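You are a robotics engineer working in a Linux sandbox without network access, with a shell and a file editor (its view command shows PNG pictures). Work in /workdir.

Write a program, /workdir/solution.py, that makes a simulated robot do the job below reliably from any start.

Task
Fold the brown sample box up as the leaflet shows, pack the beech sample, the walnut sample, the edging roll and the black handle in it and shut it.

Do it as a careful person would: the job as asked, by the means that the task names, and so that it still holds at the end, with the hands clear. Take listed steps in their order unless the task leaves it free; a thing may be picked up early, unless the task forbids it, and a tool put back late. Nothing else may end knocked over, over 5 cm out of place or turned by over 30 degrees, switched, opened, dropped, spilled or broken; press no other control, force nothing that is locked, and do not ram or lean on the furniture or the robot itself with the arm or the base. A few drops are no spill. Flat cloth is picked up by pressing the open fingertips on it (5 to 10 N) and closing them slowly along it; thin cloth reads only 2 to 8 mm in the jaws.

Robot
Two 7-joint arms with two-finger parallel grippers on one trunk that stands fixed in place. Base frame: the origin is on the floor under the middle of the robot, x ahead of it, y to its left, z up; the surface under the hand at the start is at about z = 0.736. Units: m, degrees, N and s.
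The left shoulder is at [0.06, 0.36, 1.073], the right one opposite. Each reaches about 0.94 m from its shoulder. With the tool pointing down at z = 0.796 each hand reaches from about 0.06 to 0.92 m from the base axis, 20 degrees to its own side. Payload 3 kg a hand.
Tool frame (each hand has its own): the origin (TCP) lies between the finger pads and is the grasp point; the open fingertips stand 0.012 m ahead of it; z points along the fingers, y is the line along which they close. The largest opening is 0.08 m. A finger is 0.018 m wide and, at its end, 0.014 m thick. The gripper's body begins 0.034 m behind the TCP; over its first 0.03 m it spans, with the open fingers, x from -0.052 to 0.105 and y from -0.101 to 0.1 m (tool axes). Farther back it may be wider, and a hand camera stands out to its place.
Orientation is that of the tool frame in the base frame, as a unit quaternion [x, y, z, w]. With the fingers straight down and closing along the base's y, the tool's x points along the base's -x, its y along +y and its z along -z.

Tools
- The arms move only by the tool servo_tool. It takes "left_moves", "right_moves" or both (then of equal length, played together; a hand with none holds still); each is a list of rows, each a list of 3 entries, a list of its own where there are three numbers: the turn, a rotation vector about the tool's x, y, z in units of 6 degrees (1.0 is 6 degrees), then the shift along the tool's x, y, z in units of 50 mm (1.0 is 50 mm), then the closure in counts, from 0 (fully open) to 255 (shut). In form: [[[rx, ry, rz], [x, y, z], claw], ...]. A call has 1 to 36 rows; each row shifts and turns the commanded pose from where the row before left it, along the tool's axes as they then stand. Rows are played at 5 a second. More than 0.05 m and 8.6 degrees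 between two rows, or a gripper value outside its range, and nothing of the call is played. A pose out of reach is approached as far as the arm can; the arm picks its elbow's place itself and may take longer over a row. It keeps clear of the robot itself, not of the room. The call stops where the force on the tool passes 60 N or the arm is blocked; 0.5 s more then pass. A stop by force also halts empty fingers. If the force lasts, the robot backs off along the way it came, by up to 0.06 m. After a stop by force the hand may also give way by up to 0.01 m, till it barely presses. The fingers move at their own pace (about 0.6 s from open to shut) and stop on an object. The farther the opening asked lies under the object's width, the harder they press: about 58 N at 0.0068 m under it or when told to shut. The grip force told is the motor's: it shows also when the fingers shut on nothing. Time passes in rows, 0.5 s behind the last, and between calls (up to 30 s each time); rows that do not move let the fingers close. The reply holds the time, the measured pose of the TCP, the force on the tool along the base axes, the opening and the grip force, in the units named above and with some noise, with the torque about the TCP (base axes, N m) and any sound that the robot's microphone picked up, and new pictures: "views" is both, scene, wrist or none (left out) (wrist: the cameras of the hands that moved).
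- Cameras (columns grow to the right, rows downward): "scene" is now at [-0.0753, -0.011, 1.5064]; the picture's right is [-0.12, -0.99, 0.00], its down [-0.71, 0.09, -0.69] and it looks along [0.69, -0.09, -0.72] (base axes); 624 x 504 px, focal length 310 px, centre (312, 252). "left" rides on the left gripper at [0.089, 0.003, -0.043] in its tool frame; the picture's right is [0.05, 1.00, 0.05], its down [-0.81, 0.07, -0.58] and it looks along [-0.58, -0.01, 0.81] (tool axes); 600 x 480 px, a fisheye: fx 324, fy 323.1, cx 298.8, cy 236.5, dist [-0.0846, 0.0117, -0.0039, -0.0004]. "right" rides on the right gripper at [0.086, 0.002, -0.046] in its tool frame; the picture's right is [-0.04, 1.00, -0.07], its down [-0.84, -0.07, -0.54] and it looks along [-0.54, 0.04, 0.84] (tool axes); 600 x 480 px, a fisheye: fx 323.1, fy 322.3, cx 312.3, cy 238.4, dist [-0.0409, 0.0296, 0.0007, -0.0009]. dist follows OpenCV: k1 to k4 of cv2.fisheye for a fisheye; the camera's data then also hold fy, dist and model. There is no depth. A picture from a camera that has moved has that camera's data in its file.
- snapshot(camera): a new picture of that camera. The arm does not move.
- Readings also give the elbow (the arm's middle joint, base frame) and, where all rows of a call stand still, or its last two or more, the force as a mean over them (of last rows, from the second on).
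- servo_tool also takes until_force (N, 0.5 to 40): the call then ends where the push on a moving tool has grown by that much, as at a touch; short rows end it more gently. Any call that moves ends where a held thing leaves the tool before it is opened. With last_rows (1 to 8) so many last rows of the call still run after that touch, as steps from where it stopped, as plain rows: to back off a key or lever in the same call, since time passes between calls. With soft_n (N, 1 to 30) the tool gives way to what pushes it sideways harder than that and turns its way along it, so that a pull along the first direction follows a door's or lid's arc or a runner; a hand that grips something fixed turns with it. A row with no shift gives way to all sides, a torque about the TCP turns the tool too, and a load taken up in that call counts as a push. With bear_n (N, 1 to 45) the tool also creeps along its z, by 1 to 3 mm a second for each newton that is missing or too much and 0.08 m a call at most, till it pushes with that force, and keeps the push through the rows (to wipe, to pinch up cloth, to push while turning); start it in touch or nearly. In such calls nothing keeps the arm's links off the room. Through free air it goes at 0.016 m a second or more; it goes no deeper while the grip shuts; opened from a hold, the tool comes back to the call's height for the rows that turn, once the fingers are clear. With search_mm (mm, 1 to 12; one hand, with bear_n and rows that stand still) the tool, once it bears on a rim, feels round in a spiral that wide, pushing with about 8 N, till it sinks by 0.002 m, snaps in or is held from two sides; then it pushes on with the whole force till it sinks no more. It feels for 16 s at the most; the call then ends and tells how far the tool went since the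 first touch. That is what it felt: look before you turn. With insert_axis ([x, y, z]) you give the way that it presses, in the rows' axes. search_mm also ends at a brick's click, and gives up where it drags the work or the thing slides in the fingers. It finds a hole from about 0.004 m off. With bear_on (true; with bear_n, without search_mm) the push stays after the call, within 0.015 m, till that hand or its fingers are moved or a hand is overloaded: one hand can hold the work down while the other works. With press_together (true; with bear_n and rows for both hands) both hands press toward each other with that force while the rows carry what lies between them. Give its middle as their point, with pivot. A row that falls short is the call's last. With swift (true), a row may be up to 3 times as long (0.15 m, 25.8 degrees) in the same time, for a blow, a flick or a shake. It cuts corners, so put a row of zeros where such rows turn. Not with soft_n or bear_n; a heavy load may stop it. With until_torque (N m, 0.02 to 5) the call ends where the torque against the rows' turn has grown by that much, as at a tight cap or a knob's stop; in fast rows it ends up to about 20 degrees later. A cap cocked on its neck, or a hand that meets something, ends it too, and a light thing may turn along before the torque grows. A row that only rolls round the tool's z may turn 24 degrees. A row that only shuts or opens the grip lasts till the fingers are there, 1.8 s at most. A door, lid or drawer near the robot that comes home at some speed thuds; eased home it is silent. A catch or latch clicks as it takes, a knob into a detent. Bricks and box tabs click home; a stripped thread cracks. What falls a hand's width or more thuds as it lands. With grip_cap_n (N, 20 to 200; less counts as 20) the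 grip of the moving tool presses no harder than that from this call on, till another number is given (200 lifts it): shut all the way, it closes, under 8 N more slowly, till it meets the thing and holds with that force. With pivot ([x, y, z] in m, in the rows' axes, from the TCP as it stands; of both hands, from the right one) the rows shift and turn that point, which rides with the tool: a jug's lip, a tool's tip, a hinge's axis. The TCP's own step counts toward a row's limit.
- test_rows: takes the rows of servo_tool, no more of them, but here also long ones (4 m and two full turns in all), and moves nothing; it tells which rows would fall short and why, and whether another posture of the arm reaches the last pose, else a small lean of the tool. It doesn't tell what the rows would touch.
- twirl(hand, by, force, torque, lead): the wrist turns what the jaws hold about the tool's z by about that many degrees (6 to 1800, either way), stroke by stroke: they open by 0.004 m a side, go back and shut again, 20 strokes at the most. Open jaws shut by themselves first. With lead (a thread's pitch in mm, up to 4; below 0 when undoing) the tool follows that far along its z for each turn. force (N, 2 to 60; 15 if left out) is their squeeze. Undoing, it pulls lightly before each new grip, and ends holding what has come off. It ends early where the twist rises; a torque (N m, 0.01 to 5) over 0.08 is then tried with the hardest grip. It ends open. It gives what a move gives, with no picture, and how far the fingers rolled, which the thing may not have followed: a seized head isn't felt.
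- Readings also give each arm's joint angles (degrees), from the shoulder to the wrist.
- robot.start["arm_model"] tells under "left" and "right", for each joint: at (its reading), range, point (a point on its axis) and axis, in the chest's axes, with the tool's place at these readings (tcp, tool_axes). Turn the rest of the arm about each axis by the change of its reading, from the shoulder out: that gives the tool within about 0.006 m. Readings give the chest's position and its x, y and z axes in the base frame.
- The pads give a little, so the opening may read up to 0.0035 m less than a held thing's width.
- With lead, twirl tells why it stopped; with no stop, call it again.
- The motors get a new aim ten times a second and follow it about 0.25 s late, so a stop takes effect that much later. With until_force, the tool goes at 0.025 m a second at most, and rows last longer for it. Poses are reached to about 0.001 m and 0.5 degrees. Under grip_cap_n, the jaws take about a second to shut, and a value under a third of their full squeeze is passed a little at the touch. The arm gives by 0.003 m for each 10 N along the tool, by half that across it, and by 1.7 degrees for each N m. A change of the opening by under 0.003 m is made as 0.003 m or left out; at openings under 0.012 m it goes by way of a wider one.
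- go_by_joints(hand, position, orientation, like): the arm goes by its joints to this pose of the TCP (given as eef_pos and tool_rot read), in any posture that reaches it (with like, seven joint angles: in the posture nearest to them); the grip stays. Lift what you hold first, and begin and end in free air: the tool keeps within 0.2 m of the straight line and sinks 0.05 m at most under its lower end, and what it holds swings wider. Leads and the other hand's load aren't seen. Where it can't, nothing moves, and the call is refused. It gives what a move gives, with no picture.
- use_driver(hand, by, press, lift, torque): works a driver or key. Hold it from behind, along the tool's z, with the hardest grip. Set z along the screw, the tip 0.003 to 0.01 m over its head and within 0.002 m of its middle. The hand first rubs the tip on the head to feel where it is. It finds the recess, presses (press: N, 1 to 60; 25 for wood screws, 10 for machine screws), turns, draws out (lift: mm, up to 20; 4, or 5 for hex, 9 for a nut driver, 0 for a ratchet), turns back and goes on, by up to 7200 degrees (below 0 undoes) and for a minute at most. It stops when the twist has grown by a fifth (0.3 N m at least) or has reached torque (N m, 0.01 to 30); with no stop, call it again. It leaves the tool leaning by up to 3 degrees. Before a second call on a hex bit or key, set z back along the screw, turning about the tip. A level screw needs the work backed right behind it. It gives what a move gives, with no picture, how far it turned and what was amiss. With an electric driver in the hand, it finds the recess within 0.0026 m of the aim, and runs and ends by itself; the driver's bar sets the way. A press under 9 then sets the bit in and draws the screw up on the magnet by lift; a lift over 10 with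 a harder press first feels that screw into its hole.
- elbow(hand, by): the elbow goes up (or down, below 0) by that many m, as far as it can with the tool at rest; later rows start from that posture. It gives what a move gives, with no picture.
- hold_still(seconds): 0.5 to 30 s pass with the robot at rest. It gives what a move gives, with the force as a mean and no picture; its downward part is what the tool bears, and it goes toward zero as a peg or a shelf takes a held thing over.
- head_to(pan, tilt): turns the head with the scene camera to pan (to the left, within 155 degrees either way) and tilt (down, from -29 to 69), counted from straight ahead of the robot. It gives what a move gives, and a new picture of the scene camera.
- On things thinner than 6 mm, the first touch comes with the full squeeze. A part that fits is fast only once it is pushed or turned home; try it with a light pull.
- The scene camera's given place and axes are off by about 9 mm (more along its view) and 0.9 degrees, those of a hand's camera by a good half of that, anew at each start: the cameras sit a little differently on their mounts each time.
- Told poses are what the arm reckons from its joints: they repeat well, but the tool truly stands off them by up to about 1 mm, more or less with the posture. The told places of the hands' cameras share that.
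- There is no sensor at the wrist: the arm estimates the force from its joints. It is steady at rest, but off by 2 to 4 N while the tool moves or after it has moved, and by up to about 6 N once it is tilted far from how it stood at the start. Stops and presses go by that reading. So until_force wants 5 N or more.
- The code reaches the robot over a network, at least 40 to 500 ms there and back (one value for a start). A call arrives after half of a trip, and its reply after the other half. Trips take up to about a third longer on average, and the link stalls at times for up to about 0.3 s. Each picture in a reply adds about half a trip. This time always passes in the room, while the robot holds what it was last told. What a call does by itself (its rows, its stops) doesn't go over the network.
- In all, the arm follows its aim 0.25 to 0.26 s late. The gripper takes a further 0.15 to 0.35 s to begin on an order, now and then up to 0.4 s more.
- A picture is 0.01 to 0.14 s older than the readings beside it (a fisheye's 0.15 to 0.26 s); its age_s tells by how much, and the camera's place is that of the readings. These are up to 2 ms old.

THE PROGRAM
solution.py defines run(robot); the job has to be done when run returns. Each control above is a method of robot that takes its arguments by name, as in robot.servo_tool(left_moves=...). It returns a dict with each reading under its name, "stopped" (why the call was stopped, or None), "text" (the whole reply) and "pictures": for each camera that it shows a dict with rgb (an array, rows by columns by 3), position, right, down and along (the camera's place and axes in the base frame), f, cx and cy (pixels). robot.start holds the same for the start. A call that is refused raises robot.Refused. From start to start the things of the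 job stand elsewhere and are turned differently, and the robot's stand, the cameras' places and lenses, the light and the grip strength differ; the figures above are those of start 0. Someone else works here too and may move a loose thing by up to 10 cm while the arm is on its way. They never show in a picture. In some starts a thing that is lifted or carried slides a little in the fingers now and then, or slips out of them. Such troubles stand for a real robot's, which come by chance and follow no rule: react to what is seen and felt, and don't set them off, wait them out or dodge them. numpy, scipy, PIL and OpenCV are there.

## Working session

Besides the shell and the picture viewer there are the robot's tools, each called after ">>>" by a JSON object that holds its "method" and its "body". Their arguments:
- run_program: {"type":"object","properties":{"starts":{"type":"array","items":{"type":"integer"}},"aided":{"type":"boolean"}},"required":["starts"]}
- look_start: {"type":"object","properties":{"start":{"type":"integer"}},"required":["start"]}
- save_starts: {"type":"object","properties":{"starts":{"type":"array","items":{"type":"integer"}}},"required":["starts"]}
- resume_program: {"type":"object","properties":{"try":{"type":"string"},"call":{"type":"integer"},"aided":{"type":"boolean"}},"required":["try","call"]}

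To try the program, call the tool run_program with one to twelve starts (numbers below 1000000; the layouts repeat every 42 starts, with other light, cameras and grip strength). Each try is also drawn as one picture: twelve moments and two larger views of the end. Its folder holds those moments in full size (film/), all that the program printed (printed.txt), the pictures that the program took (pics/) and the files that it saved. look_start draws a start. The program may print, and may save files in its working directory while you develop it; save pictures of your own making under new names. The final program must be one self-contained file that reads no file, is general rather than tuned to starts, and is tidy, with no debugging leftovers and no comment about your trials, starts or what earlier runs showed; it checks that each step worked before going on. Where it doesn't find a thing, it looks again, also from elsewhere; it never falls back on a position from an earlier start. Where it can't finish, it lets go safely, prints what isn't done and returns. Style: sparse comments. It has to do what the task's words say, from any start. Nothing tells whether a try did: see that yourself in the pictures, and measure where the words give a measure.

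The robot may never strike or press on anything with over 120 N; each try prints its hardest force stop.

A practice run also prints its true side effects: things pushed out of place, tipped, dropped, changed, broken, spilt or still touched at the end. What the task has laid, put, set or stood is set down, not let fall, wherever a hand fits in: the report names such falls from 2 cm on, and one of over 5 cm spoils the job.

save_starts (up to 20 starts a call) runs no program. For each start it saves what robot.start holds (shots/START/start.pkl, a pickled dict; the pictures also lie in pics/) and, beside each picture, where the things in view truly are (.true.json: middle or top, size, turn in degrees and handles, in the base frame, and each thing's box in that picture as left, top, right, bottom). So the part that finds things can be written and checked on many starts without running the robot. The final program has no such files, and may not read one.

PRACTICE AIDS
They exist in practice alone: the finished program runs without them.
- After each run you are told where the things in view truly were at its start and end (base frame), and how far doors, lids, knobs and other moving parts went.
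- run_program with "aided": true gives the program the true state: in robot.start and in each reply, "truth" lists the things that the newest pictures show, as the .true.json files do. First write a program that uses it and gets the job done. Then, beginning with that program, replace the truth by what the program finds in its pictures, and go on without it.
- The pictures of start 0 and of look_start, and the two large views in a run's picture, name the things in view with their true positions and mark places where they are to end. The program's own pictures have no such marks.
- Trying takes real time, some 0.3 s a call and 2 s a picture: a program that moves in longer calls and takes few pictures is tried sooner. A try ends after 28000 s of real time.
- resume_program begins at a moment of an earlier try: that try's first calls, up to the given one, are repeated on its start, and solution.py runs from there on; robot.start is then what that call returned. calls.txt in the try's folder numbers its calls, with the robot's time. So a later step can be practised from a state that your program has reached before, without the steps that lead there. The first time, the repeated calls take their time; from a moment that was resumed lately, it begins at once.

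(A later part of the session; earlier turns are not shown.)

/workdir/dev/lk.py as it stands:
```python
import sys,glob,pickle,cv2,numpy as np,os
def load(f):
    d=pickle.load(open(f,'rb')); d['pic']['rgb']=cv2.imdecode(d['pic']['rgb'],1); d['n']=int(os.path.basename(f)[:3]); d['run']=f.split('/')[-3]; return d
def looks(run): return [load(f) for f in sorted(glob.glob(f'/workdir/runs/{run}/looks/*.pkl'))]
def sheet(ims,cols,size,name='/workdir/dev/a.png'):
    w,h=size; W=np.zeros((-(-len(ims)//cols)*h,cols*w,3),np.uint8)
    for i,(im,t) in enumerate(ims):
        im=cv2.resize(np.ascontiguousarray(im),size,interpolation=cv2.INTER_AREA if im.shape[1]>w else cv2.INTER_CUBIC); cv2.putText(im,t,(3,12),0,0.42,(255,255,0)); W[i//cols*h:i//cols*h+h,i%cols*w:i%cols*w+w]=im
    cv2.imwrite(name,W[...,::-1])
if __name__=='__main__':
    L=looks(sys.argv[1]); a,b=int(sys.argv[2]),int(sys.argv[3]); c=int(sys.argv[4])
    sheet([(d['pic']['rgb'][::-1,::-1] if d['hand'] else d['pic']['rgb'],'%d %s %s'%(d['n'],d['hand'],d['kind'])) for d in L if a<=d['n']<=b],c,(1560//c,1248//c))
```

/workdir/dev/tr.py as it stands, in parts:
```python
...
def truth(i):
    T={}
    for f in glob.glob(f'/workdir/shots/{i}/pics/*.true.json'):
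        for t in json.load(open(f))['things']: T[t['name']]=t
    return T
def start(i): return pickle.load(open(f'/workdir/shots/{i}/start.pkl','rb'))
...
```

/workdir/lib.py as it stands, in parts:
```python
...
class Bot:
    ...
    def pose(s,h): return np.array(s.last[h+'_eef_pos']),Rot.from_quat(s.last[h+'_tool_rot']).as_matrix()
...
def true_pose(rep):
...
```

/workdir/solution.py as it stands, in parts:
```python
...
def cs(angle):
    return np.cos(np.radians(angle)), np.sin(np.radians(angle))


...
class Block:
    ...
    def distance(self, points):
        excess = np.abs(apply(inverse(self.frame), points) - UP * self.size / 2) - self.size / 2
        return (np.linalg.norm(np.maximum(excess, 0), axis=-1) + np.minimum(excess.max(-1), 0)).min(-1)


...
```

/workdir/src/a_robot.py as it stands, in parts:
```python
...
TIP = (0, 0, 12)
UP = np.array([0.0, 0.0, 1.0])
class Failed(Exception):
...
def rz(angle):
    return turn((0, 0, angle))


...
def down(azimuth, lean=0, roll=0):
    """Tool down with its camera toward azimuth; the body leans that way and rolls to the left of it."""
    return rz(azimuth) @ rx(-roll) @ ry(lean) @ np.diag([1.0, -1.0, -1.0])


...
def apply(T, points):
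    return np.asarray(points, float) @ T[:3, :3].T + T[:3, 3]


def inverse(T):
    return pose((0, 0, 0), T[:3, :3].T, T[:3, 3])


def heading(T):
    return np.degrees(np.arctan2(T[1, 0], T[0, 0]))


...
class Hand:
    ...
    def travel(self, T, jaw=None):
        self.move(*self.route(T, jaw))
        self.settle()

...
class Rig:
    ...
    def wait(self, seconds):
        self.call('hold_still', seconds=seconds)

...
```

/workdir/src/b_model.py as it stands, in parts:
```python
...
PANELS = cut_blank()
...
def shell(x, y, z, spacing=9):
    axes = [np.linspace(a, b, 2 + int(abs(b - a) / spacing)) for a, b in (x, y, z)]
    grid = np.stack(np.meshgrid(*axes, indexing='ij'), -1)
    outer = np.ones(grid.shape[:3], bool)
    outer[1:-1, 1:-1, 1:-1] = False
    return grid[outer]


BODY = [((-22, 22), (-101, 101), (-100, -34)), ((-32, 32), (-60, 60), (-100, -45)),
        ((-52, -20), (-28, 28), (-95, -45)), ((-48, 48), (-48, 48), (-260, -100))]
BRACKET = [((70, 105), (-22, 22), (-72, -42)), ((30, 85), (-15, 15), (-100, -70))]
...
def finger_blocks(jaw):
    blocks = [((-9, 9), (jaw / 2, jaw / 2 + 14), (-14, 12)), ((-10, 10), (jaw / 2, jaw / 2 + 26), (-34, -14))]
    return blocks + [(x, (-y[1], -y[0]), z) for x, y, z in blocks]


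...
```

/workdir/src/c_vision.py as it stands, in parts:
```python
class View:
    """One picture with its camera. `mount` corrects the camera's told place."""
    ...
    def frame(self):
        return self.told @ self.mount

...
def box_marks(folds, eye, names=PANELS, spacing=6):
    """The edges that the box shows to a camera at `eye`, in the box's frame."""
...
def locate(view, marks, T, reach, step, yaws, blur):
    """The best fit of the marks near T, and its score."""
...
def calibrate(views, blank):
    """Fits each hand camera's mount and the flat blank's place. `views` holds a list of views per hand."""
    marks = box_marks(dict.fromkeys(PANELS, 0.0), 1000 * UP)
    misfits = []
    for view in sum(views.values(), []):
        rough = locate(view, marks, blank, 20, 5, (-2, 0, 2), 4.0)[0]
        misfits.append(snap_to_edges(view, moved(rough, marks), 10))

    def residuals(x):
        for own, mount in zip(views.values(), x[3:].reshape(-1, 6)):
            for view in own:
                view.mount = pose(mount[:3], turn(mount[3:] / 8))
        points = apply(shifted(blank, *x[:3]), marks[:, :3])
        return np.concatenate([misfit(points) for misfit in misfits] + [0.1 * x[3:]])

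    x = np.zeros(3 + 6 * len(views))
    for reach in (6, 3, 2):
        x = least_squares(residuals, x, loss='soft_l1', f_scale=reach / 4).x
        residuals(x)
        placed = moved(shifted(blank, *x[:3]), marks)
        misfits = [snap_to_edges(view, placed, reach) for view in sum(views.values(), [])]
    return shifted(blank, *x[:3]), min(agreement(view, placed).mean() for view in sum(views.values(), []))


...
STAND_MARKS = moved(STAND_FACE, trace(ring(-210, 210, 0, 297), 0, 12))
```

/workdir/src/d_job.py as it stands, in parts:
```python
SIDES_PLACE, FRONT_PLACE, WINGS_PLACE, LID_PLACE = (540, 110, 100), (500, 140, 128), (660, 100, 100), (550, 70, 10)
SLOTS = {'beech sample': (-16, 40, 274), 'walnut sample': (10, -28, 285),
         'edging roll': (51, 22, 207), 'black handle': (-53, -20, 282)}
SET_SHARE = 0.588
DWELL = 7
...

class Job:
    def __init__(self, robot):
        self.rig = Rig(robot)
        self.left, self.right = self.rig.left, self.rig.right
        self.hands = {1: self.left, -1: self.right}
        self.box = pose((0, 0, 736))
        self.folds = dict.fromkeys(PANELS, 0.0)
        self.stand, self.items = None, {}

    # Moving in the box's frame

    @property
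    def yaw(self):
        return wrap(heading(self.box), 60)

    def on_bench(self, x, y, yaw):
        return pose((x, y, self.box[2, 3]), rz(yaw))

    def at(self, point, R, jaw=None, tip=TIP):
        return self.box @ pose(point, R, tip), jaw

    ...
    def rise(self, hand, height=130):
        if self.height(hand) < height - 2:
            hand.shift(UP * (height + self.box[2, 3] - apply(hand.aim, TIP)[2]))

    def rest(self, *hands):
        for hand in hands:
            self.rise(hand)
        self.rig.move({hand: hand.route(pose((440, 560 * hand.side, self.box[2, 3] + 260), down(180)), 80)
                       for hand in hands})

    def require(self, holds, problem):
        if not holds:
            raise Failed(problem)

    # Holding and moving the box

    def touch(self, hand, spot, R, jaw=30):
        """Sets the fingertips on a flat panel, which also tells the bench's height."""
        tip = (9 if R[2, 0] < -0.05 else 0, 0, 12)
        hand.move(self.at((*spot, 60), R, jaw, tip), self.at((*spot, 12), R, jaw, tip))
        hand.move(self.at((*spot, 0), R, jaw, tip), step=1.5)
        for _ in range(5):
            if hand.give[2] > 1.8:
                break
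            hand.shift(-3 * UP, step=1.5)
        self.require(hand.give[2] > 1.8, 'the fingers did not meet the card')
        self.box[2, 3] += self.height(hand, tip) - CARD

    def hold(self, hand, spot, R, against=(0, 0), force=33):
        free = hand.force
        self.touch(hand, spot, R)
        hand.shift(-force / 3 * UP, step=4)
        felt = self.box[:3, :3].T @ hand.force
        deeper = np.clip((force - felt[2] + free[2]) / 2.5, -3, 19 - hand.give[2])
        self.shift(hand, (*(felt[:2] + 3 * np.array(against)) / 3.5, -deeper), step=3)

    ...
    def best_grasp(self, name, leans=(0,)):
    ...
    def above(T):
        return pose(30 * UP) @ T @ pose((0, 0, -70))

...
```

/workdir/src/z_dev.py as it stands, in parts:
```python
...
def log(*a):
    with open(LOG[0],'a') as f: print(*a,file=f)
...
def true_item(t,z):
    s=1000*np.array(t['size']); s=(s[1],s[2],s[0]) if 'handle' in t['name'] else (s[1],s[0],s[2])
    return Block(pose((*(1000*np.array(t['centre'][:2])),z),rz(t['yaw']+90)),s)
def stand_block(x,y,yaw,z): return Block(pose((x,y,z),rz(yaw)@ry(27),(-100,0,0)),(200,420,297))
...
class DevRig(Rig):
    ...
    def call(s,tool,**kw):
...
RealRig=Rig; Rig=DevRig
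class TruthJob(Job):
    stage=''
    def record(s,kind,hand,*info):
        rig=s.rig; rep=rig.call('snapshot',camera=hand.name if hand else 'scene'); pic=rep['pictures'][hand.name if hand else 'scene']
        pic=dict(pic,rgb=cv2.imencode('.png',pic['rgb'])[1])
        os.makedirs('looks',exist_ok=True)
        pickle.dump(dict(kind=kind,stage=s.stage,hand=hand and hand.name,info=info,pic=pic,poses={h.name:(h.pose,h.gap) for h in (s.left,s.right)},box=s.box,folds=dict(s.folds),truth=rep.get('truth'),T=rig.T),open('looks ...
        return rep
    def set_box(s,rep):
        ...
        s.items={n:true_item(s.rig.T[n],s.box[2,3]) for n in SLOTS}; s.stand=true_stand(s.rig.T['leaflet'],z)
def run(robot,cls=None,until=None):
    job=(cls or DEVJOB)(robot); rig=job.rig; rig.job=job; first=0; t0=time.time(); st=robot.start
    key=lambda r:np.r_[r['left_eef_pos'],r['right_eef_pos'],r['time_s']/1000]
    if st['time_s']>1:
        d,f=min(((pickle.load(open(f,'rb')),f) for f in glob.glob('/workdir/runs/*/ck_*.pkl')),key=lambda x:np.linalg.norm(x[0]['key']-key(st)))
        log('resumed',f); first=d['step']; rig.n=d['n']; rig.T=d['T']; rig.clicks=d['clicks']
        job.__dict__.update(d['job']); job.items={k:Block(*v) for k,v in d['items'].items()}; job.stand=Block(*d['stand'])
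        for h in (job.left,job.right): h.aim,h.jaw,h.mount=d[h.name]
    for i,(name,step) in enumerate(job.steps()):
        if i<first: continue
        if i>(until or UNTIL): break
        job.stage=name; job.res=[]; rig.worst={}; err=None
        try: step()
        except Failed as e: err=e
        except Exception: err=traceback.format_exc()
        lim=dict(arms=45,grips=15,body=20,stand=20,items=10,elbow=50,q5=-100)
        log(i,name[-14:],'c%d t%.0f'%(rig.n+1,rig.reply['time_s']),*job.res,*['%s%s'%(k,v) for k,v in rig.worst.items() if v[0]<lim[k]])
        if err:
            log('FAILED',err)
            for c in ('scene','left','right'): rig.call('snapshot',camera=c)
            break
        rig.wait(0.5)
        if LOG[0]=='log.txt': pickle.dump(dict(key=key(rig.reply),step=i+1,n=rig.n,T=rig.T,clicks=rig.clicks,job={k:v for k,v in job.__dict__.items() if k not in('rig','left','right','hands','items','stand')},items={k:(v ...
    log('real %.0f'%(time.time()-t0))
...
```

```bash
cd /workdir && cp -r src dev/src_v052 && python3 - <<'E'
s=open('src/d_job.py').read()
a=s.index('class Job:'); b=s.index('    # Holding and moving the box')
c=s.index('    def touch('); d=s.index('    def hold(')
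touch=s[c:d]
job=s[:a]+'class Job(Workplace):\n'+s[b:c]+s[d:]
job=job.replace('''SLOTS = {'beech sample': (-16, 40, 274), 'walnut sample': (10, -28, 285),
         'edging roll': (51, 22, 207), 'black handle': (-53, -20, 282)}
''','''SLOTS = {'beech sample': (-16, 40, 274), 'walnut sample': (10, -28, 285),
         'edging roll': (51, 22, 207), 'black handle': (-53, -20, 282)}
''')
open('src/f_job.py','w').write(job)
head=s[a:b].replace('class Job:','class Workplace:\n    """What is known of the box and the things round it, and the ways of finding it out."""\n').replace("    # Moving in the box's frame\n\n","")
open('src/e_place.py','w').write('\n\n'+head+touch+'''    def view(self, hand=None):
        camera, hidden = hand.name if hand else 'scene', []
        self.rig.wait(0.5)
        picture = self.rig.call('snapshot', camera=camera)['pictures'][camera]
        for other in (self.left, self.right):
            blocks = finger_blocks(other.gap) + ([] if other is hand else BODY + BRACKET)
            hidden += [apply(other.pose, shell(*np.add(block, (-4, 4)), spacing=30)) for block in blocks]
        return View(picture, hand.mount if hand else np.eye(4), hidden)

    def hover(self, hand, point, azimuth, height=190):
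        """A view from as nearly above the point as the arm comes with ease."""
        shoulder = apply(self.rig.chest, 1000 * hand.model['point'][0])[:2]
        way = np.minimum(point[:2], 700) - shoulder
        x, y = shoulder + way * min(1, 720 / np.linalg.norm(way))
        hand.travel(pose((x, y, self.box[2, 3] + height), down(azimuth), TIP), 80)
        return self.view(hand)

    def marks(self, view, names=PANELS):
        return box_marks(self.folds, apply(inverse(self.box), view.frame[:3, 3]), names)

    def look(self, hand, *panels):
        view = self.view(hand)
        marks = self.marks(view)
        box, score = locate(view, marks, self.box, 18, 6, (-3, 0, 3), 4.0)
        if score < 0.55:
            far, far_score = locate(view, marks, self.box, 120, 10, np.arange(-30, 31, 5), 5.0)
            if far_score > score + 0.15:
                box, score = far, far_score
        self.require(score > 0.35, 'the box is not where it should be')
        self.box = box
        return score

    def find_blank(self):
        for pan, tilt in ((3, 48), (20, 52), (-14, 44)):
            self.rig.call('head_to', pan=pan, tilt=tilt)
            view = self.view()
            middle = self.on_bench(600, 120, 0)
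            self.box, score = locate(view, FLAT_MARKS, middle, 300, 15, np.arange(0, 360, 6), 3.0)
            if score > 0.4:
                return view
        raise Failed('the box blank was not found')

    def survey(self):
        left, right = self.left, self.right
        for _ in range(3):
            self.rest(left, right)
            scene = self.find_blank()
            rough = self.box
            views = {left: [self.hover(left, apply(rough, (0, y, 0)), azimuth) for y, azimuth in ((150, 185), (-30, 35))]}
            self.box, _ = max((locate(views[left][1], FLAT_MARKS, rough @ flip, 45, 7.5, (-4, 0, 4), 4.0)
                               for flip in (pose(), pose((0, 140, 0), rz(180)))), key=lambda found: found[1])
            left.travel(*self.at((0, 30, 130), down(180 - self.yaw)))
            self.look(left)
            self.touch(left, (0, 30), down(180 - self.yaw))
            self.rest(left)
            views[right] = [self.hover(right, apply(rough, (0, y, 0)), azimuth) for y, azimuth in ((120, 325), (-40, 215))]
            self.box, score = calibrate(views, self.box)
            if score > 0.6:
                break
        self.require(score > 0.6, 'the cameras do not agree on the blank')
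        left.mount, right.mount = views[left][0].mount, views[right][0].mount
        self.bench_views = [self.hover(right, spot, azimuth, 200) for spot, azimuth in SURVEY_SPOTS]
        self.find_things(scene)
        return score
''')
open('src/c_vision.py','a').write('''FLAT_MARKS = box_marks(dict.fromkeys(PANELS, 0.0), 1000 * UP)
SURVEY_SPOTS = [((700, -40), 195), ((700, -250), 180), ((520, -260), 180), ((520, -80), 180)]
''')
v=open('src/c_vision.py').read().replace("    marks = box_marks(dict.fromkeys(PANELS, 0.0), 1000 * UP)\n    misfits = []","    marks, misfits = FLAT_MARKS, []")
open('src/c_vision.py','w').write(v)
z=open('src/z_dev.py').read()
a=z.index('class TruthJob'); b=z.index('def run(')
z=z[:a]+'''class DevJob(Job):
    stage=''; res=[]
    def view(s,hand=None):
        v=super().view(hand); rig=s.rig; kind=[f.name for f in traceback.extract_stack() if f.name not in('view','<listcomp>','<lambda>')][-1]
        pic=dict(v.lens,rgb=cv2.imencode('.png',v.lens['rgb'])[1]); os.makedirs('looks',exist_ok=True); s.truth=rig.trep['truth'] if rig.seen and max(rig.seen.values())==rig.n else None
        pickle.dump(dict(kind=kind,stage=s.stage,hand=hand and hand.name,pic=pic,mount=v.mount,poses={h.name:(h.pose,h.gap) for h in (s.left,s.right)},box=s.box,folds=dict(s.folds),items={k:(b.frame,b.size) for k,b in s.items.items()},truth=s.truth,T=rig.T),open('looks/%03d.pkl'%rig.n,'wb'))
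        return v
    def box_err(s):
        x=s.truth and true_pose(dict(truth=s.truth))
        if x is None: return np.zeros(3)
        d=inverse(s.on_bench(1000*x[0],1000*x[1],x[2]))@s.box; return np.array([*d[:2,3],heading(d)])
    def look(s,hand,*panels):
        old=s.box; r=super().look(hand,*panels); e=s.box_err(); d=inverse(old)@s.box
        if np.hypot(*d[:2,3])>8 or abs(heading(d))>3: log('  ',s.rig.n,'box moved',d[:2,3],round(heading(d),1))
        if np.hypot(*e[:2])>2.5 or abs(e[2])>1: log('  !',s.rig.n,'look err',e,'%.2f'%r)
        return r
    def survey(s):
        r=super().survey(); t=s.rig.T.get('brown sample box')
        s.res=['%.2f'%r]+(['z %.1f'%(s.box[2,3]-1000*t['foot_top_z'][0]),s.box_err()] if t else [])
class TruthJob(DevJob):
    def find_item(s,name):
        s.view(s.right); old=s.items[name]; s.items[name]=true_item(s.rig.T[name],s.box[2,3])
        d=np.linalg.norm(old.place-s.items[name].place)
        if d>6: log('  ',s.rig.n,name,'moved %.0f'%d)
    def find_things(s,scene):
        s.items={n:true_item(s.rig.T[n],s.box[2,3]) for n in SLOTS}
        S,_=locate(scene,STAND_MARKS,s.on_bench(850,150,0),300,12,np.arange(-12,13,4),2.0); s.stand=stand_block(S[0,3]-10,S[1,3],heading(S),S[2,3])
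        for n in SLOTS:
            p=s.best_grasp(n,(0,12,-15,-25,-35,-42))
            if p: s.right.travel(s.above(s.items[n].frame@p[0]),80); s.find_item(n); s.rise(s.right)
            else: log('  no grasp',n)
'''+z[b:]
z=z.replace("not in('rig','left','right','hands','items','stand')","not in('rig','left','right','hands','items','stand','bench_views')")
open('src/z_dev.py','w').write(z)
E
rm src/d_job.py; grep -n "def true_pose" -A22 lib.py; dev/build "UNTIL=2"; python3 -c "import solution"
```

```text
126:def true_pose(rep):
127-    T={t['name'].replace('brown sample ','').replace('box ',''):t for t in rep.get('truth') or []}
128-    if 'box' not in T: return None
129-    A=[(0,0)];B=[T['box']['centre'][:2]]
130-    for k,v in PIV.items():
131-        if v and k in T: A.append(v);B.append(T[k]['pivot'][:2])
132-    A=np.array(A)/1000;B=np.array(B); y0=T['box']['yaw']
133-    mid=[np.array(T[k][f][:2]) for k in ('lid','lid flap','wall top','inner wall','front wall','back wall') if k in T for f in ('pivot','centre')]
134-    from scipy.optimize import least_squares
135-    def res(x):
136-        R=Rz(x[2])[:2,:2]
137-        return np.r_[((B-x[:2])@R-A).ravel(),[((m-x[:2])@R)[0] for m in mid],(x[2]-y0)*0.001]*1000
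138-    return least_squares(res,[*B[0],y0]).x
139-def reframe(b,z=None):
140-    x=true_pose(b.last); old=b.B([x[0],x[1],0])[:2]; dy=x[2]-b.yaw
141-    b.frame([x[0],x[1],b.o[2] if z is None else z],x[2]); log('frame',np.round(x,4),'moved',np.round(old,1),round(dy,2))
142-import glob,os
143-class Counted:
144-    def __init__(s,r): s._r=r; s.n=0; s.start=r.start; s.Refused=r.Refused
145-    def __getattr__(s,k):
146-        f=getattr(s._r,k)
147-        def g(*a,**kw):
148-            s.n+=1; return f(*a,**kw)
```

>>> {"method": "run_program", "body": {"starts": [1,2,4], "aided": true}}

```text
start 1: the program ran to its end; ended at 179 s after 106 calls; force stops 0; side effects: none; picture: runs/053_start1/film.png
truly, at the start (base frame, m): brown sample box middle [0.561, 0.126, 0.74], turned 78.0 degrees; beech sample middle [0.806, 0.046, 0.748], turned 2.0 degrees; brown sample box inside top [0.56, 0.127, 0.741], turned 78.0 degrees; walnut sample middle [0.561, -0.17, 0.748], turned 31.0 degrees; edging roll middle [0.692, -0.074, 0.749], turned -14.0 degrees; black handle middle [0.825, -0.092, 0.744], turned -87.0 degrees; brown sample box left front ear middle [0.644, -0.004, 0.74], turned to -0.0 degrees (shut 90.0, open 0.0); brown sample box right back ear middle [0.48, 0.256, 0.74], turned to 0.0 degrees (shut 90.0, open 0.0); brown sample box right lid wing middle [0.375, 0.268, 0.74], turned to 0.0 degrees (shut 90.0, open 0.0); brown sample box back wall middle [0.457, 0.148, 0.74], turned to -0.0 degrees (shut 90.0, open 0.0); brown sample box right side middle [0.584, 0.235, 0.74], turned to 0.0 degrees (shut 90.0, open 0.0); brown sample box lid middle [0.358, 0.168, 0.74], turned to -0.0 degrees (shut 90.0, open 0.0); brown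 sample box left side middle [0.539, 0.017, 0.74], turned to 0.0 degrees (shut 90.0, open 0.0); large grommet cover middle [0.624, -0.51, 0.756], turned -89.0 degrees; large grommet middle [0.709, -0.509, 0.753], turned -89.0 degrees; aerial coupler middle [0.554, -0.499, 0.757], turned -89.0 degrees
truly, at the end (base frame, m): brown sample box middle [0.561, 0.126, 0.74], turned 78.0 degrees; beech sample middle [0.78, -0.17, 0.748], turned -90.0 degrees; brown sample box inside top [0.56, 0.127, 0.742], turned 78.0 degrees; walnut sample middle [0.561, -0.17, 0.748], turned 31.0 degrees; edging roll middle [0.66, -0.125, 0.749], turned 0.0 degrees; black handle middle [0.756, -0.076, 0.744], turned -45.0 degrees; brown sample box back wall middle [0.457, 0.148, 0.74], turned to -0.0 degrees (shut 90.0, open 0.0); brown sample box right side middle [0.584, 0.235, 0.74], turned to 0.0 degrees (shut 90.0, open 0.0); brown sample box left side middle [0.539, 0.017, 0.74], turned to 0.0 degrees (shut 90.0, open 0.0); brown sample box right back ear middle [0.48, 0.256, 0.74], turned to 0.0 degrees (shut 90.0, open 0.0); brown sample box left back ear middle [0.435, 0.039, 0.74], turned to 0.0 degrees (shut 90.0, open 0.0); brown sample box front wall middle [0.665, 0.105, 0.74], turned to 0.0 degrees (shut 90.0, open 0.0); brown sample box wall top middle [0.693, 0.099, 0.74], turned to -0.0 degrees (shut 90.0, open 0.0); brown sample box right front ear middle [0.689, 0.213, 0.74], turned to -0.0 degrees (shut 90.0, open 0.0); brown sample box left front ear middle [0.644, -0.004, 0.74], turned to -0.0 degrees (shut 90.0, open 0.0); brown sample box lid middle [0.358, 0.168, 0.74], turned to 0.0 degrees (shut 90.0, open 0.0)
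truly, parts that move: brown sample box left front ear turns from 90 (shut) to 0 (open) degrees: -0 at the start, -0 to -0 on the way, -0 at the end; brown sample box right back ear turns from 90 (shut) to 0 (open) degrees: 0 at the start, 0 to 0 on the way, 0 at the end; brown sample box right lid wing turns from 90 (shut) to 0 (open) degrees: 0 at the start, 0 to 0 on the way, 0 at the end; brown sample box back wall turns from 90 (shut) to 0 (open) degrees: -0 at the start, -0 to -0 on the way, -0 at the end; brown sample box right side turns from 90 (shut) to 0 (open) degrees: 0 at the start, 0 to 0 on the way, 0 at the end; brown sample box lid turns from 90 (shut) to 0 (open) degrees: -0 at the start, -0 to -0 on the way, 0 at the end; brown sample box left side turns from 90 (shut) to 0 (open) degrees: 0 at the start, 0 to 0 on the way, 0 at the end; brown sample box left lid wing turns from 90 (shut) to 0 (open) degrees: 0 at the start, 0 to 0 on the way, 0 at the end

start 2: the program ran to its end; ended at 208 s after 128 calls; force stops 0; side effects: none; picture: runs/053_start2/film.png
truly, at the start (base frame, m): brown sample box middle [0.607, 0.265, 0.737], turned 20.0 degrees; beech sample middle [0.786, -0.261, 0.744], turned -108.0 degrees; brown sample box inside top [0.606, 0.266, 0.738], turned 20.0 degrees; walnut sample middle [0.629, 0.001, 0.744], turned 92.0 degrees; edging roll middle [0.824, 0.033, 0.744], turned -38.0 degrees; black handle middle [0.606, -0.103, 0.741], turned 167.0 degrees; brown sample box left side middle [0.502, 0.227, 0.737], turned to 0.0 degrees (shut 90.0, open 0.0); brown sample box left back ear middle [0.467, 0.327, 0.737], turned to 0.0 degrees (shut 90.0, open 0.0); brown sample box left front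 ear middle [0.538, 0.126, 0.737], turned to -0.0 degrees (shut 90.0, open 0.0); brown sample box back wall middle [0.571, 0.365, 0.737], turned to -0.0 degrees (shut 90.0, open 0.0); brown sample box front wall middle [0.642, 0.165, 0.737], turned to -0.0 degrees (shut 90.0, open 0.0); brown sample box wall top middle [0.652, 0.138, 0.737], turned to -0.0 degrees (shut 90.0, open 0.0); brown sample box inner wall middle [0.661, 0.113, 0.737], turned to 0.0 degrees (shut 90.0, open 0.0); brown sample box left lid wing middle [0.441, 0.429, 0.737], turned to 0.0 degrees (shut 90.0, open 0.0); brown sample box right side middle [0.711, 0.302, 0.737], turned to 0.0 degrees (shut 90.0, open 0.0); brown sample box lid middle [0.537, 0.46, 0.737], turned to 0.0 degrees (shut 90.0, open 0.0)
truly, at the end (base frame, m): brown sample box middle [0.592, 0.206, 0.737], turned 18.0 degrees; beech sample middle [0.786, -0.261, 0.744], turned -108.0 degrees; brown sample box inside top [0.591, 0.208, 0.739], turned 18.0 degrees; walnut sample middle [0.7, -0.109, 0.744], turned 90.0 degrees; edging roll middle [0.779, -0.109, 0.744], turned -49.0 degrees; black handle middle [0.578, -0.114, 0.741], turned 90.0 degrees; brown sample box left side middle [0.486, 0.171, 0.737], turned to 0.0 degrees (shut 90.0, open 0.0); brown sample box front wall middle [0.626, 0.105, 0.737], turned to 0.0 degrees (shut 90.0, open 0.0); brown sample box wall top middle [0.634, 0.079, 0.737], turned to 0.0 degrees (shut 90.0, open 0.0); brown sample box left front ear middle [0.521, 0.069, 0.737], turned to 0.0 degrees (shut 90.0, open 0.0); brown sample box back wall middle [0.558, 0.307, 0.737], turned to -0.0 degrees (shut 90.0, open 0.0); brown sample box right side middle [0.697, 0.241, 0.737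], turned to 0.0 degrees (shut 90.0, open 0.0); brown sample box inner wall middle [0.643, 0.053, 0.737], turned to -0.0 degrees (shut 90.0, open 0.0); brown sample box left back ear middle [0.453, 0.271, 0.737], turned to 0.1 degrees (shut 90.0, open 0.0); brown sample box right front ear middle [0.731, 0.139, 0.737], turned to 0.0 degrees (shut 90.0, open 0.0); brown sample box right back ear middle [0.664, 0.341, 0.737], turned to 0.1 degrees (shut 90.0, open 0.0)
truly, parts that move: brown sample box left side turns from 90 (shut) to 0 (open) degrees: 0 at the start, 0 to 0 on the way, 0 at the end; brown sample box left back ear turns from 90 (shut) to 0 (open) degrees: 0 at the start, 0 to 0.1 on the way, 0.1 at the end; brown sample box left front ear turns from 90 (shut) to 0 (open) degrees: -0 at the start, -0 to -0 on the way, 0 at the end; brown sample box back wall turns from 90 (shut) to 0 (open) degrees: -0 at the start, -0 to -0 on the way, -0 at the end; brown sample box front wall turns from 90 (shut) to 0 (open) degrees: -0 at the start, -0 to -0 on the way, 0 at the end; brown sample box wall top turns from 90 (shut) to 0 (open) degrees: -0 at the start, -0 to -0 on the way, 0 at the end; brown sample box inner wall turns from 90 (shut) to 0 (open) degrees: 0 at the start, 0 to 0 on the way, -0 at the end; brown sample box left lid wing turns from 90 (shut) to 0 (open) degrees: 0 at the start, 0 to 0 on the way, 0 at the end

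start 4: the program ran to its end; ended at 151 s after 85 calls; force stops 0; side effects: none; picture: runs/053_start4/film.png
truly, at the start (base frame, m): brown sample box middle [0.558, 0.116, 0.736], turned 1.0 degrees; beech sample middle [0.639, -0.237, 0.744], turned 51.0 degrees; brown sample box inside top [0.558, 0.118, 0.738], turned 1.0 degrees; walnut sample middle [0.686, -0.139, 0.744], turned 39.0 degrees; edging roll middle [0.759, -0.167, 0.744], turned 74.0 degrees; black handle middle [0.851, -0.031, 0.741], turned -106.0 degrees; brown sample box right back ear middle [0.666, 0.224, 0.736], turned to 0.0 degrees (shut 90.0, open 0.0); large grommet cover middle [0.615, -0.507, 0.753], turned -87.0 degrees; aerial coupler middle [0.544, -0.498, 0.754], turned -87.0 degrees; large grommet middle [0.7, -0.502, 0.75], turned -87.0 degrees; brown sample box right side middle [0.669, 0.118, 0.736], turned to 0.0 degrees (shut 90.0, open 0.0); brown sample box back wall middle [0.555, 0.222, 0.736], turned to -0.0 degrees (shut 90.0, open 0.0); brown sample box right lid wing middle [0.654, 0.329, 0.736], turned to 0.0 degrees (shut 90.0, open 0.0); leaflet middle [0.927, 0.231, 0.868], turned -86.0 degrees; brown sample box lid middle [0.553, 0.323, 0.736], turned to 0.0 degrees (shut 90.0, open 0.0); brown sample box right front ear middle [0.671, 0.011, 0.736], turned to -0.0 degrees (shut 90.0, open 0.0)
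truly, at the end (base frame, m): brown sample box middle [0.578, 0.147, 0.737], turned 1.0 degrees; beech sample middle [0.639, -0.237, 0.744], turned 51.0 degrees; brown sample box inside top [0.578, 0.149, 0.738], turned 1.0 degrees; walnut sample middle [0.686, -0.139, 0.744], turned 39.0 degrees; edging roll middle [0.759, -0.167, 0.744], turned 74.0 degrees; black handle middle [0.561, -0.12, 0.741], turned -90.0 degrees; brown sample box back wall middle [0.576, 0.253, 0.736], turned to -0.0 degrees (shut 90.0, open 0.0); brown sample box right side middle [0.689, 0.149, 0.737], turned to 0.0 degrees (shut 90.0, open 0.0); brown sample box left side middle [0.467, 0.145, 0.737], turned to 0.0 degrees (shut 90.0, open 0.0); brown sample box right back ear middle [0.687, 0.255, 0.737], turned to 0.0 degrees (shut 90.0, open 0.0); brown sample box left back ear middle [0.465, 0.251, 0.737], turned to 0.0 degrees (shut 90.0, open 0.0); brown sample box front wall middle [0.58, 0.041, 0.737], turned to 0.0 degrees (shut 90.0, open 0.0); brown sample box wall top middle [0.58, 0.013, 0.737], turned to -0.0 degrees (shut 90.0, open 0.0); brown sample box lid middle [0.574, 0.354, 0.736], turned to 0.0 degrees (shut 90.0, open 0.0); brown sample box right front ear middle [0.691, 0.042, 0.737], turned to 0.0 degrees (shut 90.0, open 0.0); brown sample box left front ear middle [0.469, 0.038, 0.737], turned to 0.0 degrees (shut 90.0, open 0.0)
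truly, parts that move: brown sample box right back ear turns from 90 (shut) to 0 (open) degrees: 0 at the start, 0 to 0 on the way, 0 at the end; brown sample box right side turns from 90 (shut) to 0 (open) degrees: 0 at the start, 0 to 0 on the way, 0 at the end; brown sample box back wall turns from 90 (shut) to 0 (open) degrees: -0 at the start, -0 to -0 on the way, -0 at the end; brown sample box right lid wing turns from 90 (shut) to 0 (open) degrees: 0 at the start, 0 to 0 on the way, 0 at the end; brown sample box lid turns from 90 (shut) to 0 (open) degrees: 0 at the start, 0 to 0 on the way, 0 at the end; brown sample box right front ear turns from 90 (shut) to 0 (open) degrees: -0 at the start, -0 to -0 on the way, 0 at the end; brown sample box lid flap turns from 90 (shut) to 0 (open) degrees: 0 at the start, 0 to 0 on the way, 0 at the end; brown sample box left lid wing turns from 90 (shut) to 0 (open) degrees: 0 at the start, 0 to 0 on the way, 0 at the end
```

```bash
cd /workdir && dev/p 3
```

```text
== /workdir/runs/053_start1
   13 box moved [-15.1   2.2] 0.2
  ! 13 look err [-9.1  1.3 -0.7] 0.56
0 ing the things c55 t92 0.91 z 0.1 [-0.1  0.1  0.2]
1 making room c102 t171 stand(19, 61)
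2 cing the blank c106 t177
real 137
== /workdir/runs/053_start2
   14 box moved [ -1.6 -12.4] -0.8
  ! 14 look err [-5.4 -8.7 -0.9] 0.60
0 ing the things c55 t87 0.90 z 0.0 [-0.6 -0.4  0.3]
1 making room c100 t166
   112 box moved [48.4 77.9] -0.5
   121 box moved [36.5 61.7] -0.4
2 cing the blank c128 t207 body(18, 125)
real 173
== /workdir/runs/053_start4
0 ing the things c55 t97 0.92 z 0.5 [-1.  -1.2 -0.7]
1 making room c72 t130 body(17, 64) stand(14, 59) q5(-133, 66)
2 cing the blank c85 t149 body(19, 78)
real 117
```

```bash
cd /workdir && cat dev/dry.py; ls dev/ck shots | head -20; sed -n 102,126p runs/053_start2/trace.txt
```

```text
import sys,os; sys.path.insert(0,'/workdir'); sys.path.insert(0,'/workdir/dev')
from solution import *
import solution as S, tr
class Fake:
    class Refused(Exception): pass
    def __init__(s,i): s.start=tr.start(i); s.i=i; s.r=dict(s.start,text='',stopped=None); s.rig=None
    def hold_still(s,seconds): s.r['time_s']+=seconds; return dict(s.r)
    def snapshot(s,camera): return dict(s.r)
    def go_by_joints(s,**k): return dict(s.r)
    def servo_tool(s,**k):
        for h in (s.rig.left,s.rig.right):
            rows=k.get(h.name+'_moves'); T=h.pose
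            if not rows: continue
            for r,t,c in rows:
                assert np.linalg.norm(t)<=1 and np.linalg.norm(r)<=8.6/6
                T=T@pose(np.array(t)*50,turn(np.array(r)*6))
            q=h.posture(T); n=len(rows)
            if q is None: log('  ! no ik',s.rig.n,h.name,T[:3,3],round(heading(T)))
            else: s.r[h.name+'_joint angles']=q
            s.r[h.name+'_eef_pos']=T[:3,3]/1000; s.r[h.name+'_tool_rot']=Rotation.from_matrix(T[:3,:3]).as_quat(); s.r[h.name+'_finger_gap']=0.08*(1-c/255)
        s.r['time_s']+=0.7+0.2*n
        return dict(s.r)
class DryJob(Job):
    stage=''
    def __init__(s,r): super().__init__(r); r.rig=s.rig
    def require(s,ok,msg):
        if not ok and ('reached' in msg or 'room' in msg): raise Failed(msg)
    def look(s,*a,**k): pass
    def find_item(s,name): pass
    def touch(s,hand,spot,R,jaw=30): hand.move(s.at((*spot,60),R,jaw),s.at((*spot,3),R,jaw,(9 if R[2,0]<-.05 else 0,0,12)))
    def hold(s,hand,spot,R,*a,**k): s.touch(hand,spot,R)
    def lever(s,hand,name,spot,width,squeeze): hand.move(spot(width+10,60),spot(width+10,0),spot(width,0),spot(width*.67,width*.74,7),spot(width+6,12,8)); return True
    def pick(s,name,leans=(0,)):
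        g=super().pick(name,leans)
        if any(leans): s.res.append('%s:%.0f'%(name[:3],np.degrees(np.arcsin(-g[2,0]))))
        return g
    def survey(s):
        T=tr.truth(s.rig.robot.i); b=T['brown sample box']; z=1000*b['foot_top_z'][0]
        s.box=pose((1000*b['centre'][0],1000*b['centre'][1],z),rz(b['yaw'])); s.rest(s.left,s.right)
        s.items={n:true_item(T[n],z) for n in SLOTS}
        s.stand=stand_block(*pickle.load(open('/workdir/dev/stands.pkl','rb'))[s.rig.robot.i],z) if os.path.exists('/workdir/dev/stands.pkl') else stand_block(840,330,0,z)
        s.right.travel(pose((620,0,z+200),down(280),TIP))
if __name__=='__main__':
    LOG[0]='/tmp/log.txt'
    for f in ('/tmp/log.txt','/tmp/trace.txt'): open(f,'w')
    for i in eval(sys.argv[1]):
        log('== start',i); run(Fake(i),DryJob,int(sys.argv[2]))
    print(open(LOG[0]).read())
dev/ck:
018_start24_s1.pkl
018_start24_s2.pkl
018_start7_s1.pkl
018_start7_s2.pkl
019_start7_ears.pkl
021_start7_front.pkl
022_start7_ears.pkl
022_start7_front.pkl
023_start7_front.pkl
025_start40_s2.pkl
028_start40_ears.pkl
028_start40_front.pkl
028_start40_s2.pkl
029_start40_s1.pkl
030_start40_ears.pkl
030_start40_front.pkl
030_start40_s2.pkl
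032_start40_ears.pkl
032_start40_front.pkl
102 view hold_ t171
103 view snaps t171
104 touch servo t173 l:e 0.5 0.2 1.0
105 touch servo t176 l:e 0.2 0.8 3.3 l:F -4 1 3
106 hold servo t177 l:e 0.2 0.8 10.3 l:F -6 5 19
107 hold servo t178 l:e 2.0 -0.7 11.2 l:F -2 3 18
108 slide_blank servo t180 box -12 -19 2 y-1 t0 l:e 3.8 2.6 10.9 l:F 6 7 18
109 rise servo t182 box 50 78 2 y-1 t0 l:e -0.7 1.3 1.7 l:F 1 0 -2
110 travel servo t183
111 view hold_ t184
112 view snaps t184
113 touch servo t187 box 1 -0 2 y-0 t0
114 touch servo t189 l:F -3 2 3
115 hold servo t190 l:e -0.4 1.1 9.8 l:F -5 4 16
116 hold servo t191 l:e 0.9 0.0 11.3
117 slide_blank servo t194 box -9 -16 2 y-0 t0 l:e 2.5 3.0 11.5 l:F 4 10 19
118 rise servo t195 box 38 62 2 y-0 t0 l:e -1.4 0.9 2.7 l:F 0 -0 -3
119 travel servo t196
120 view hold_ t198
121 view snaps t198
122 touch servo t200 box 1 0 2 y-0 t0
123 touch servo t202 l:F -2 1 1
124 hold servo t203 l:e -1.1 0.8 10.1 l:F -5 5 17
125 hold servo t204 l:e 0.4 -0.6 12.0 l:F -1 2 19
126 slide_blank servo t206 box -6 -13 2 y-1 t0 l:e 3.2 3.2 12.1 l:F 3 9 19
```

```bash
cd /workdir && python3 dev/lk.py 053_start2 0 54 4
```

```text
(no output)
```

View /workdir/dev/a.png

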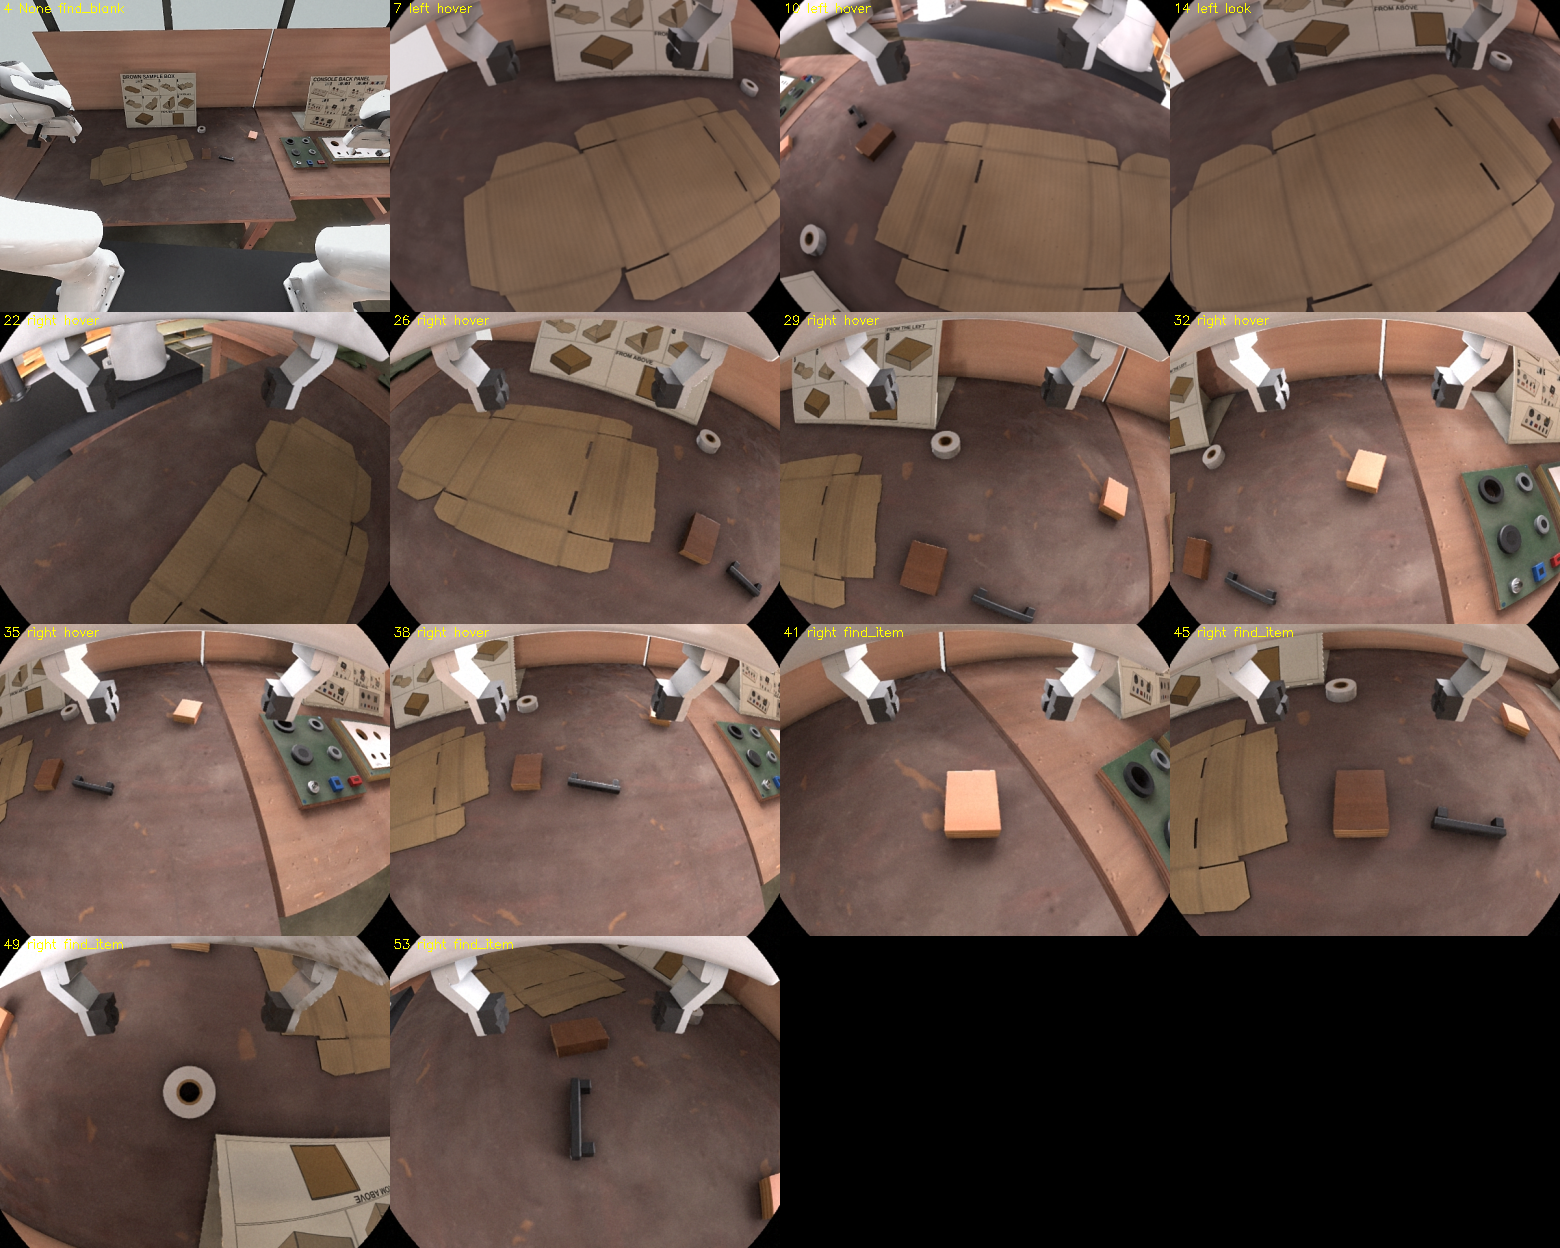

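```bash
cd /workdir && cat dev/tr.py; cat > /tmp/st.py <<'E'
import sys; sys.path.insert(0,'/workdir/dev'); sys.path.insert(0,'/workdir')
from solution import *
import tr
out={}
for i in range(42):
    T=tr.truth(i); st=tr.start(i); b=T['brown sample box']; z=1000*b['foot_top_z'][0]
    v=View(st['pictures']['scene']); S,sc=locate(v,STAND_MARKS,pose((850,150,z)),300,12,np.arange(-12,13,4),2.0)
    r=(S[0,3],S[1,3],heading(S)); t=None
    if 'leaflet' in T:
        l=T['leaflet']; yaw=l['yaw']+90; c,s=cs(yaw); t=(1000*l['centre'][0]-96*c,1000*l['centre'][1]-96*s,yaw)
    out[i]=t or r
    B=pose((1000*b['centre'][0],1000*b['centre'][1],z),rz(b['yaw']))
    outline=np.array([(*c,0) for p in PANELS.values() for c in p[3]])
    print(i,B[:2,3].round(),round(b['yaw']),np.round(r),'%.2f'%sc,t and np.round(np.subtract(r,t)),'gap %.0f'%stand_block(*out[i],z).distance(apply(B,outline)))
pickle.dump(out,open('/workdir/dev/stands.pkl','wb'))
E
python3 /tmp/st.py
```

```text
import json,glob,pickle,numpy as np
def truth(i):
    T={}
    for f in glob.glob(f'/workdir/shots/{i}/pics/*.true.json'):
        for t in json.load(open(f))['things']: T[t['name']]=t
    return T
def start(i): return pickle.load(open(f'/workdir/shots/{i}/start.pkl','rb'))
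ALL=list(range(46))+[84,85]
0 [551.  12.] 82 [840. 120.  -5.] 0.68 None gap 89
1 [561. 126.] 78 [855. 187.   2.] 0.68 None gap 99
2 [607. 265.] 20 [851. 255.   4.] 0.52 None gap 83
3 [546. 100.] -14 [877.  59.   4.] 0.62 None gap 143
4 [558. 116.] 1 [815. 250.   5.] 0.76 [-17.  26.   1.] gap 141
5 [589.  85.] 146 [1087. -119.  -10.] 0.39 None gap 357
6 [676. 177.] 33 [919. 127.  -7.] 0.70 None gap 64
7 [569. 203.] 99 [843. 174. -10.] 0.74 None gap 75
8 [557. 146.] -15 [850. 280.   1.] 0.55 None gap 105
9 [644. 310.] 20 [809. 320.   7.] 0.76 None gap 8
10 [609.   9.] -3 [806. 176.   7.] 0.74 None gap 49
11 [554. 129.] 43 [854. 214.   4.] 0.68 None gap 123
12 [607. 144.] 42 [906. 199.  -1.] 0.55 None gap 115
13 [668. 215.] 109 [879. 262.   3.] 0.61 None gap 15
14 [605. 275.] -17 [824. 338.   8.] 0.63 None gap 3
15 [558. 191.] -29 [808. 163. -10.] 0.71 None gap 51
16 [492. 123.] 27 [799. 239.  12.] 0.81 None gap 166
17 [679. 168.] -12 [880. 245.   7.] 0.65 None gap 7
18 [539. 189.] 13 [782. 244.   6.] 0.64 None gap 101
19 [599.  91.] 109 [891. 219.  -1.] 0.75 None gap 91
20 [655. 138.] 34 [867. 170.  -3.] 0.62 None gap 29
21 [664. 164.] 49 [869. 312.   5.] 0.84 None gap 32
22 [682.  57.] 9 [879.  30.   2.] 0.51 None gap 50
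23 [710.   0.] -14 [917.  10.   0.] 0.69 None gap 22
24 [614. 277.] -3 [857. 323.  -2.] 0.73 None gap 104
25 [663. 190.] -3 [818. 220.   4.] 0.82 [7. 5. 0.] gap 2
26 [478. 223.] -13 [788. 303.  -6.] 0.63 None gap 147
27 [626.  -1.] 108 [910. 103.  -3.] 0.81 None gap 77
28 [597. 133.] 136 [895. 186.  -1.] 0.72 None gap 113
29 [629. 287.] 37 [800. 313.   2.] 0.72 None gap -4
30 [654.  46.] 2 [916.  93.   0.] 0.64 None gap 124
31 [585. 226.] 132 [860. 200.   7.] 0.68 None gap 72
32 [560. 122.] 100 [817.  98.  -6.] 0.77 None gap 60
33 [596. 166.] 61 [828. 252.   4.] 0.66 None gap 39
34 [662. -63.] 105 [870. 114.  -1.] 0.81 [ 0. 12.  1.] gap 3
35 [632. 199.] 66 [870. 182.  -5.] 0.68 None gap 39
36 [666. 176.] 57 [919.  69.  -4.] 0.58 None gap 60
37 [568. 213.] -11 [811. 271.  -1.] 0.73 None gap 73
38 [622. 219.] 33 [819. 206.  -0.] 0.74 None gap 19
39 [559. 100.] 18 [831. 126.  -2.] 0.59 None gap 106
40 [540. -37.] 81 [889.  52.  -4.] 0.77 [16.  4. -1.] gap 136
41 [633. 256.] 23 [791. 337.   6.] 0.68 None gap 4
```

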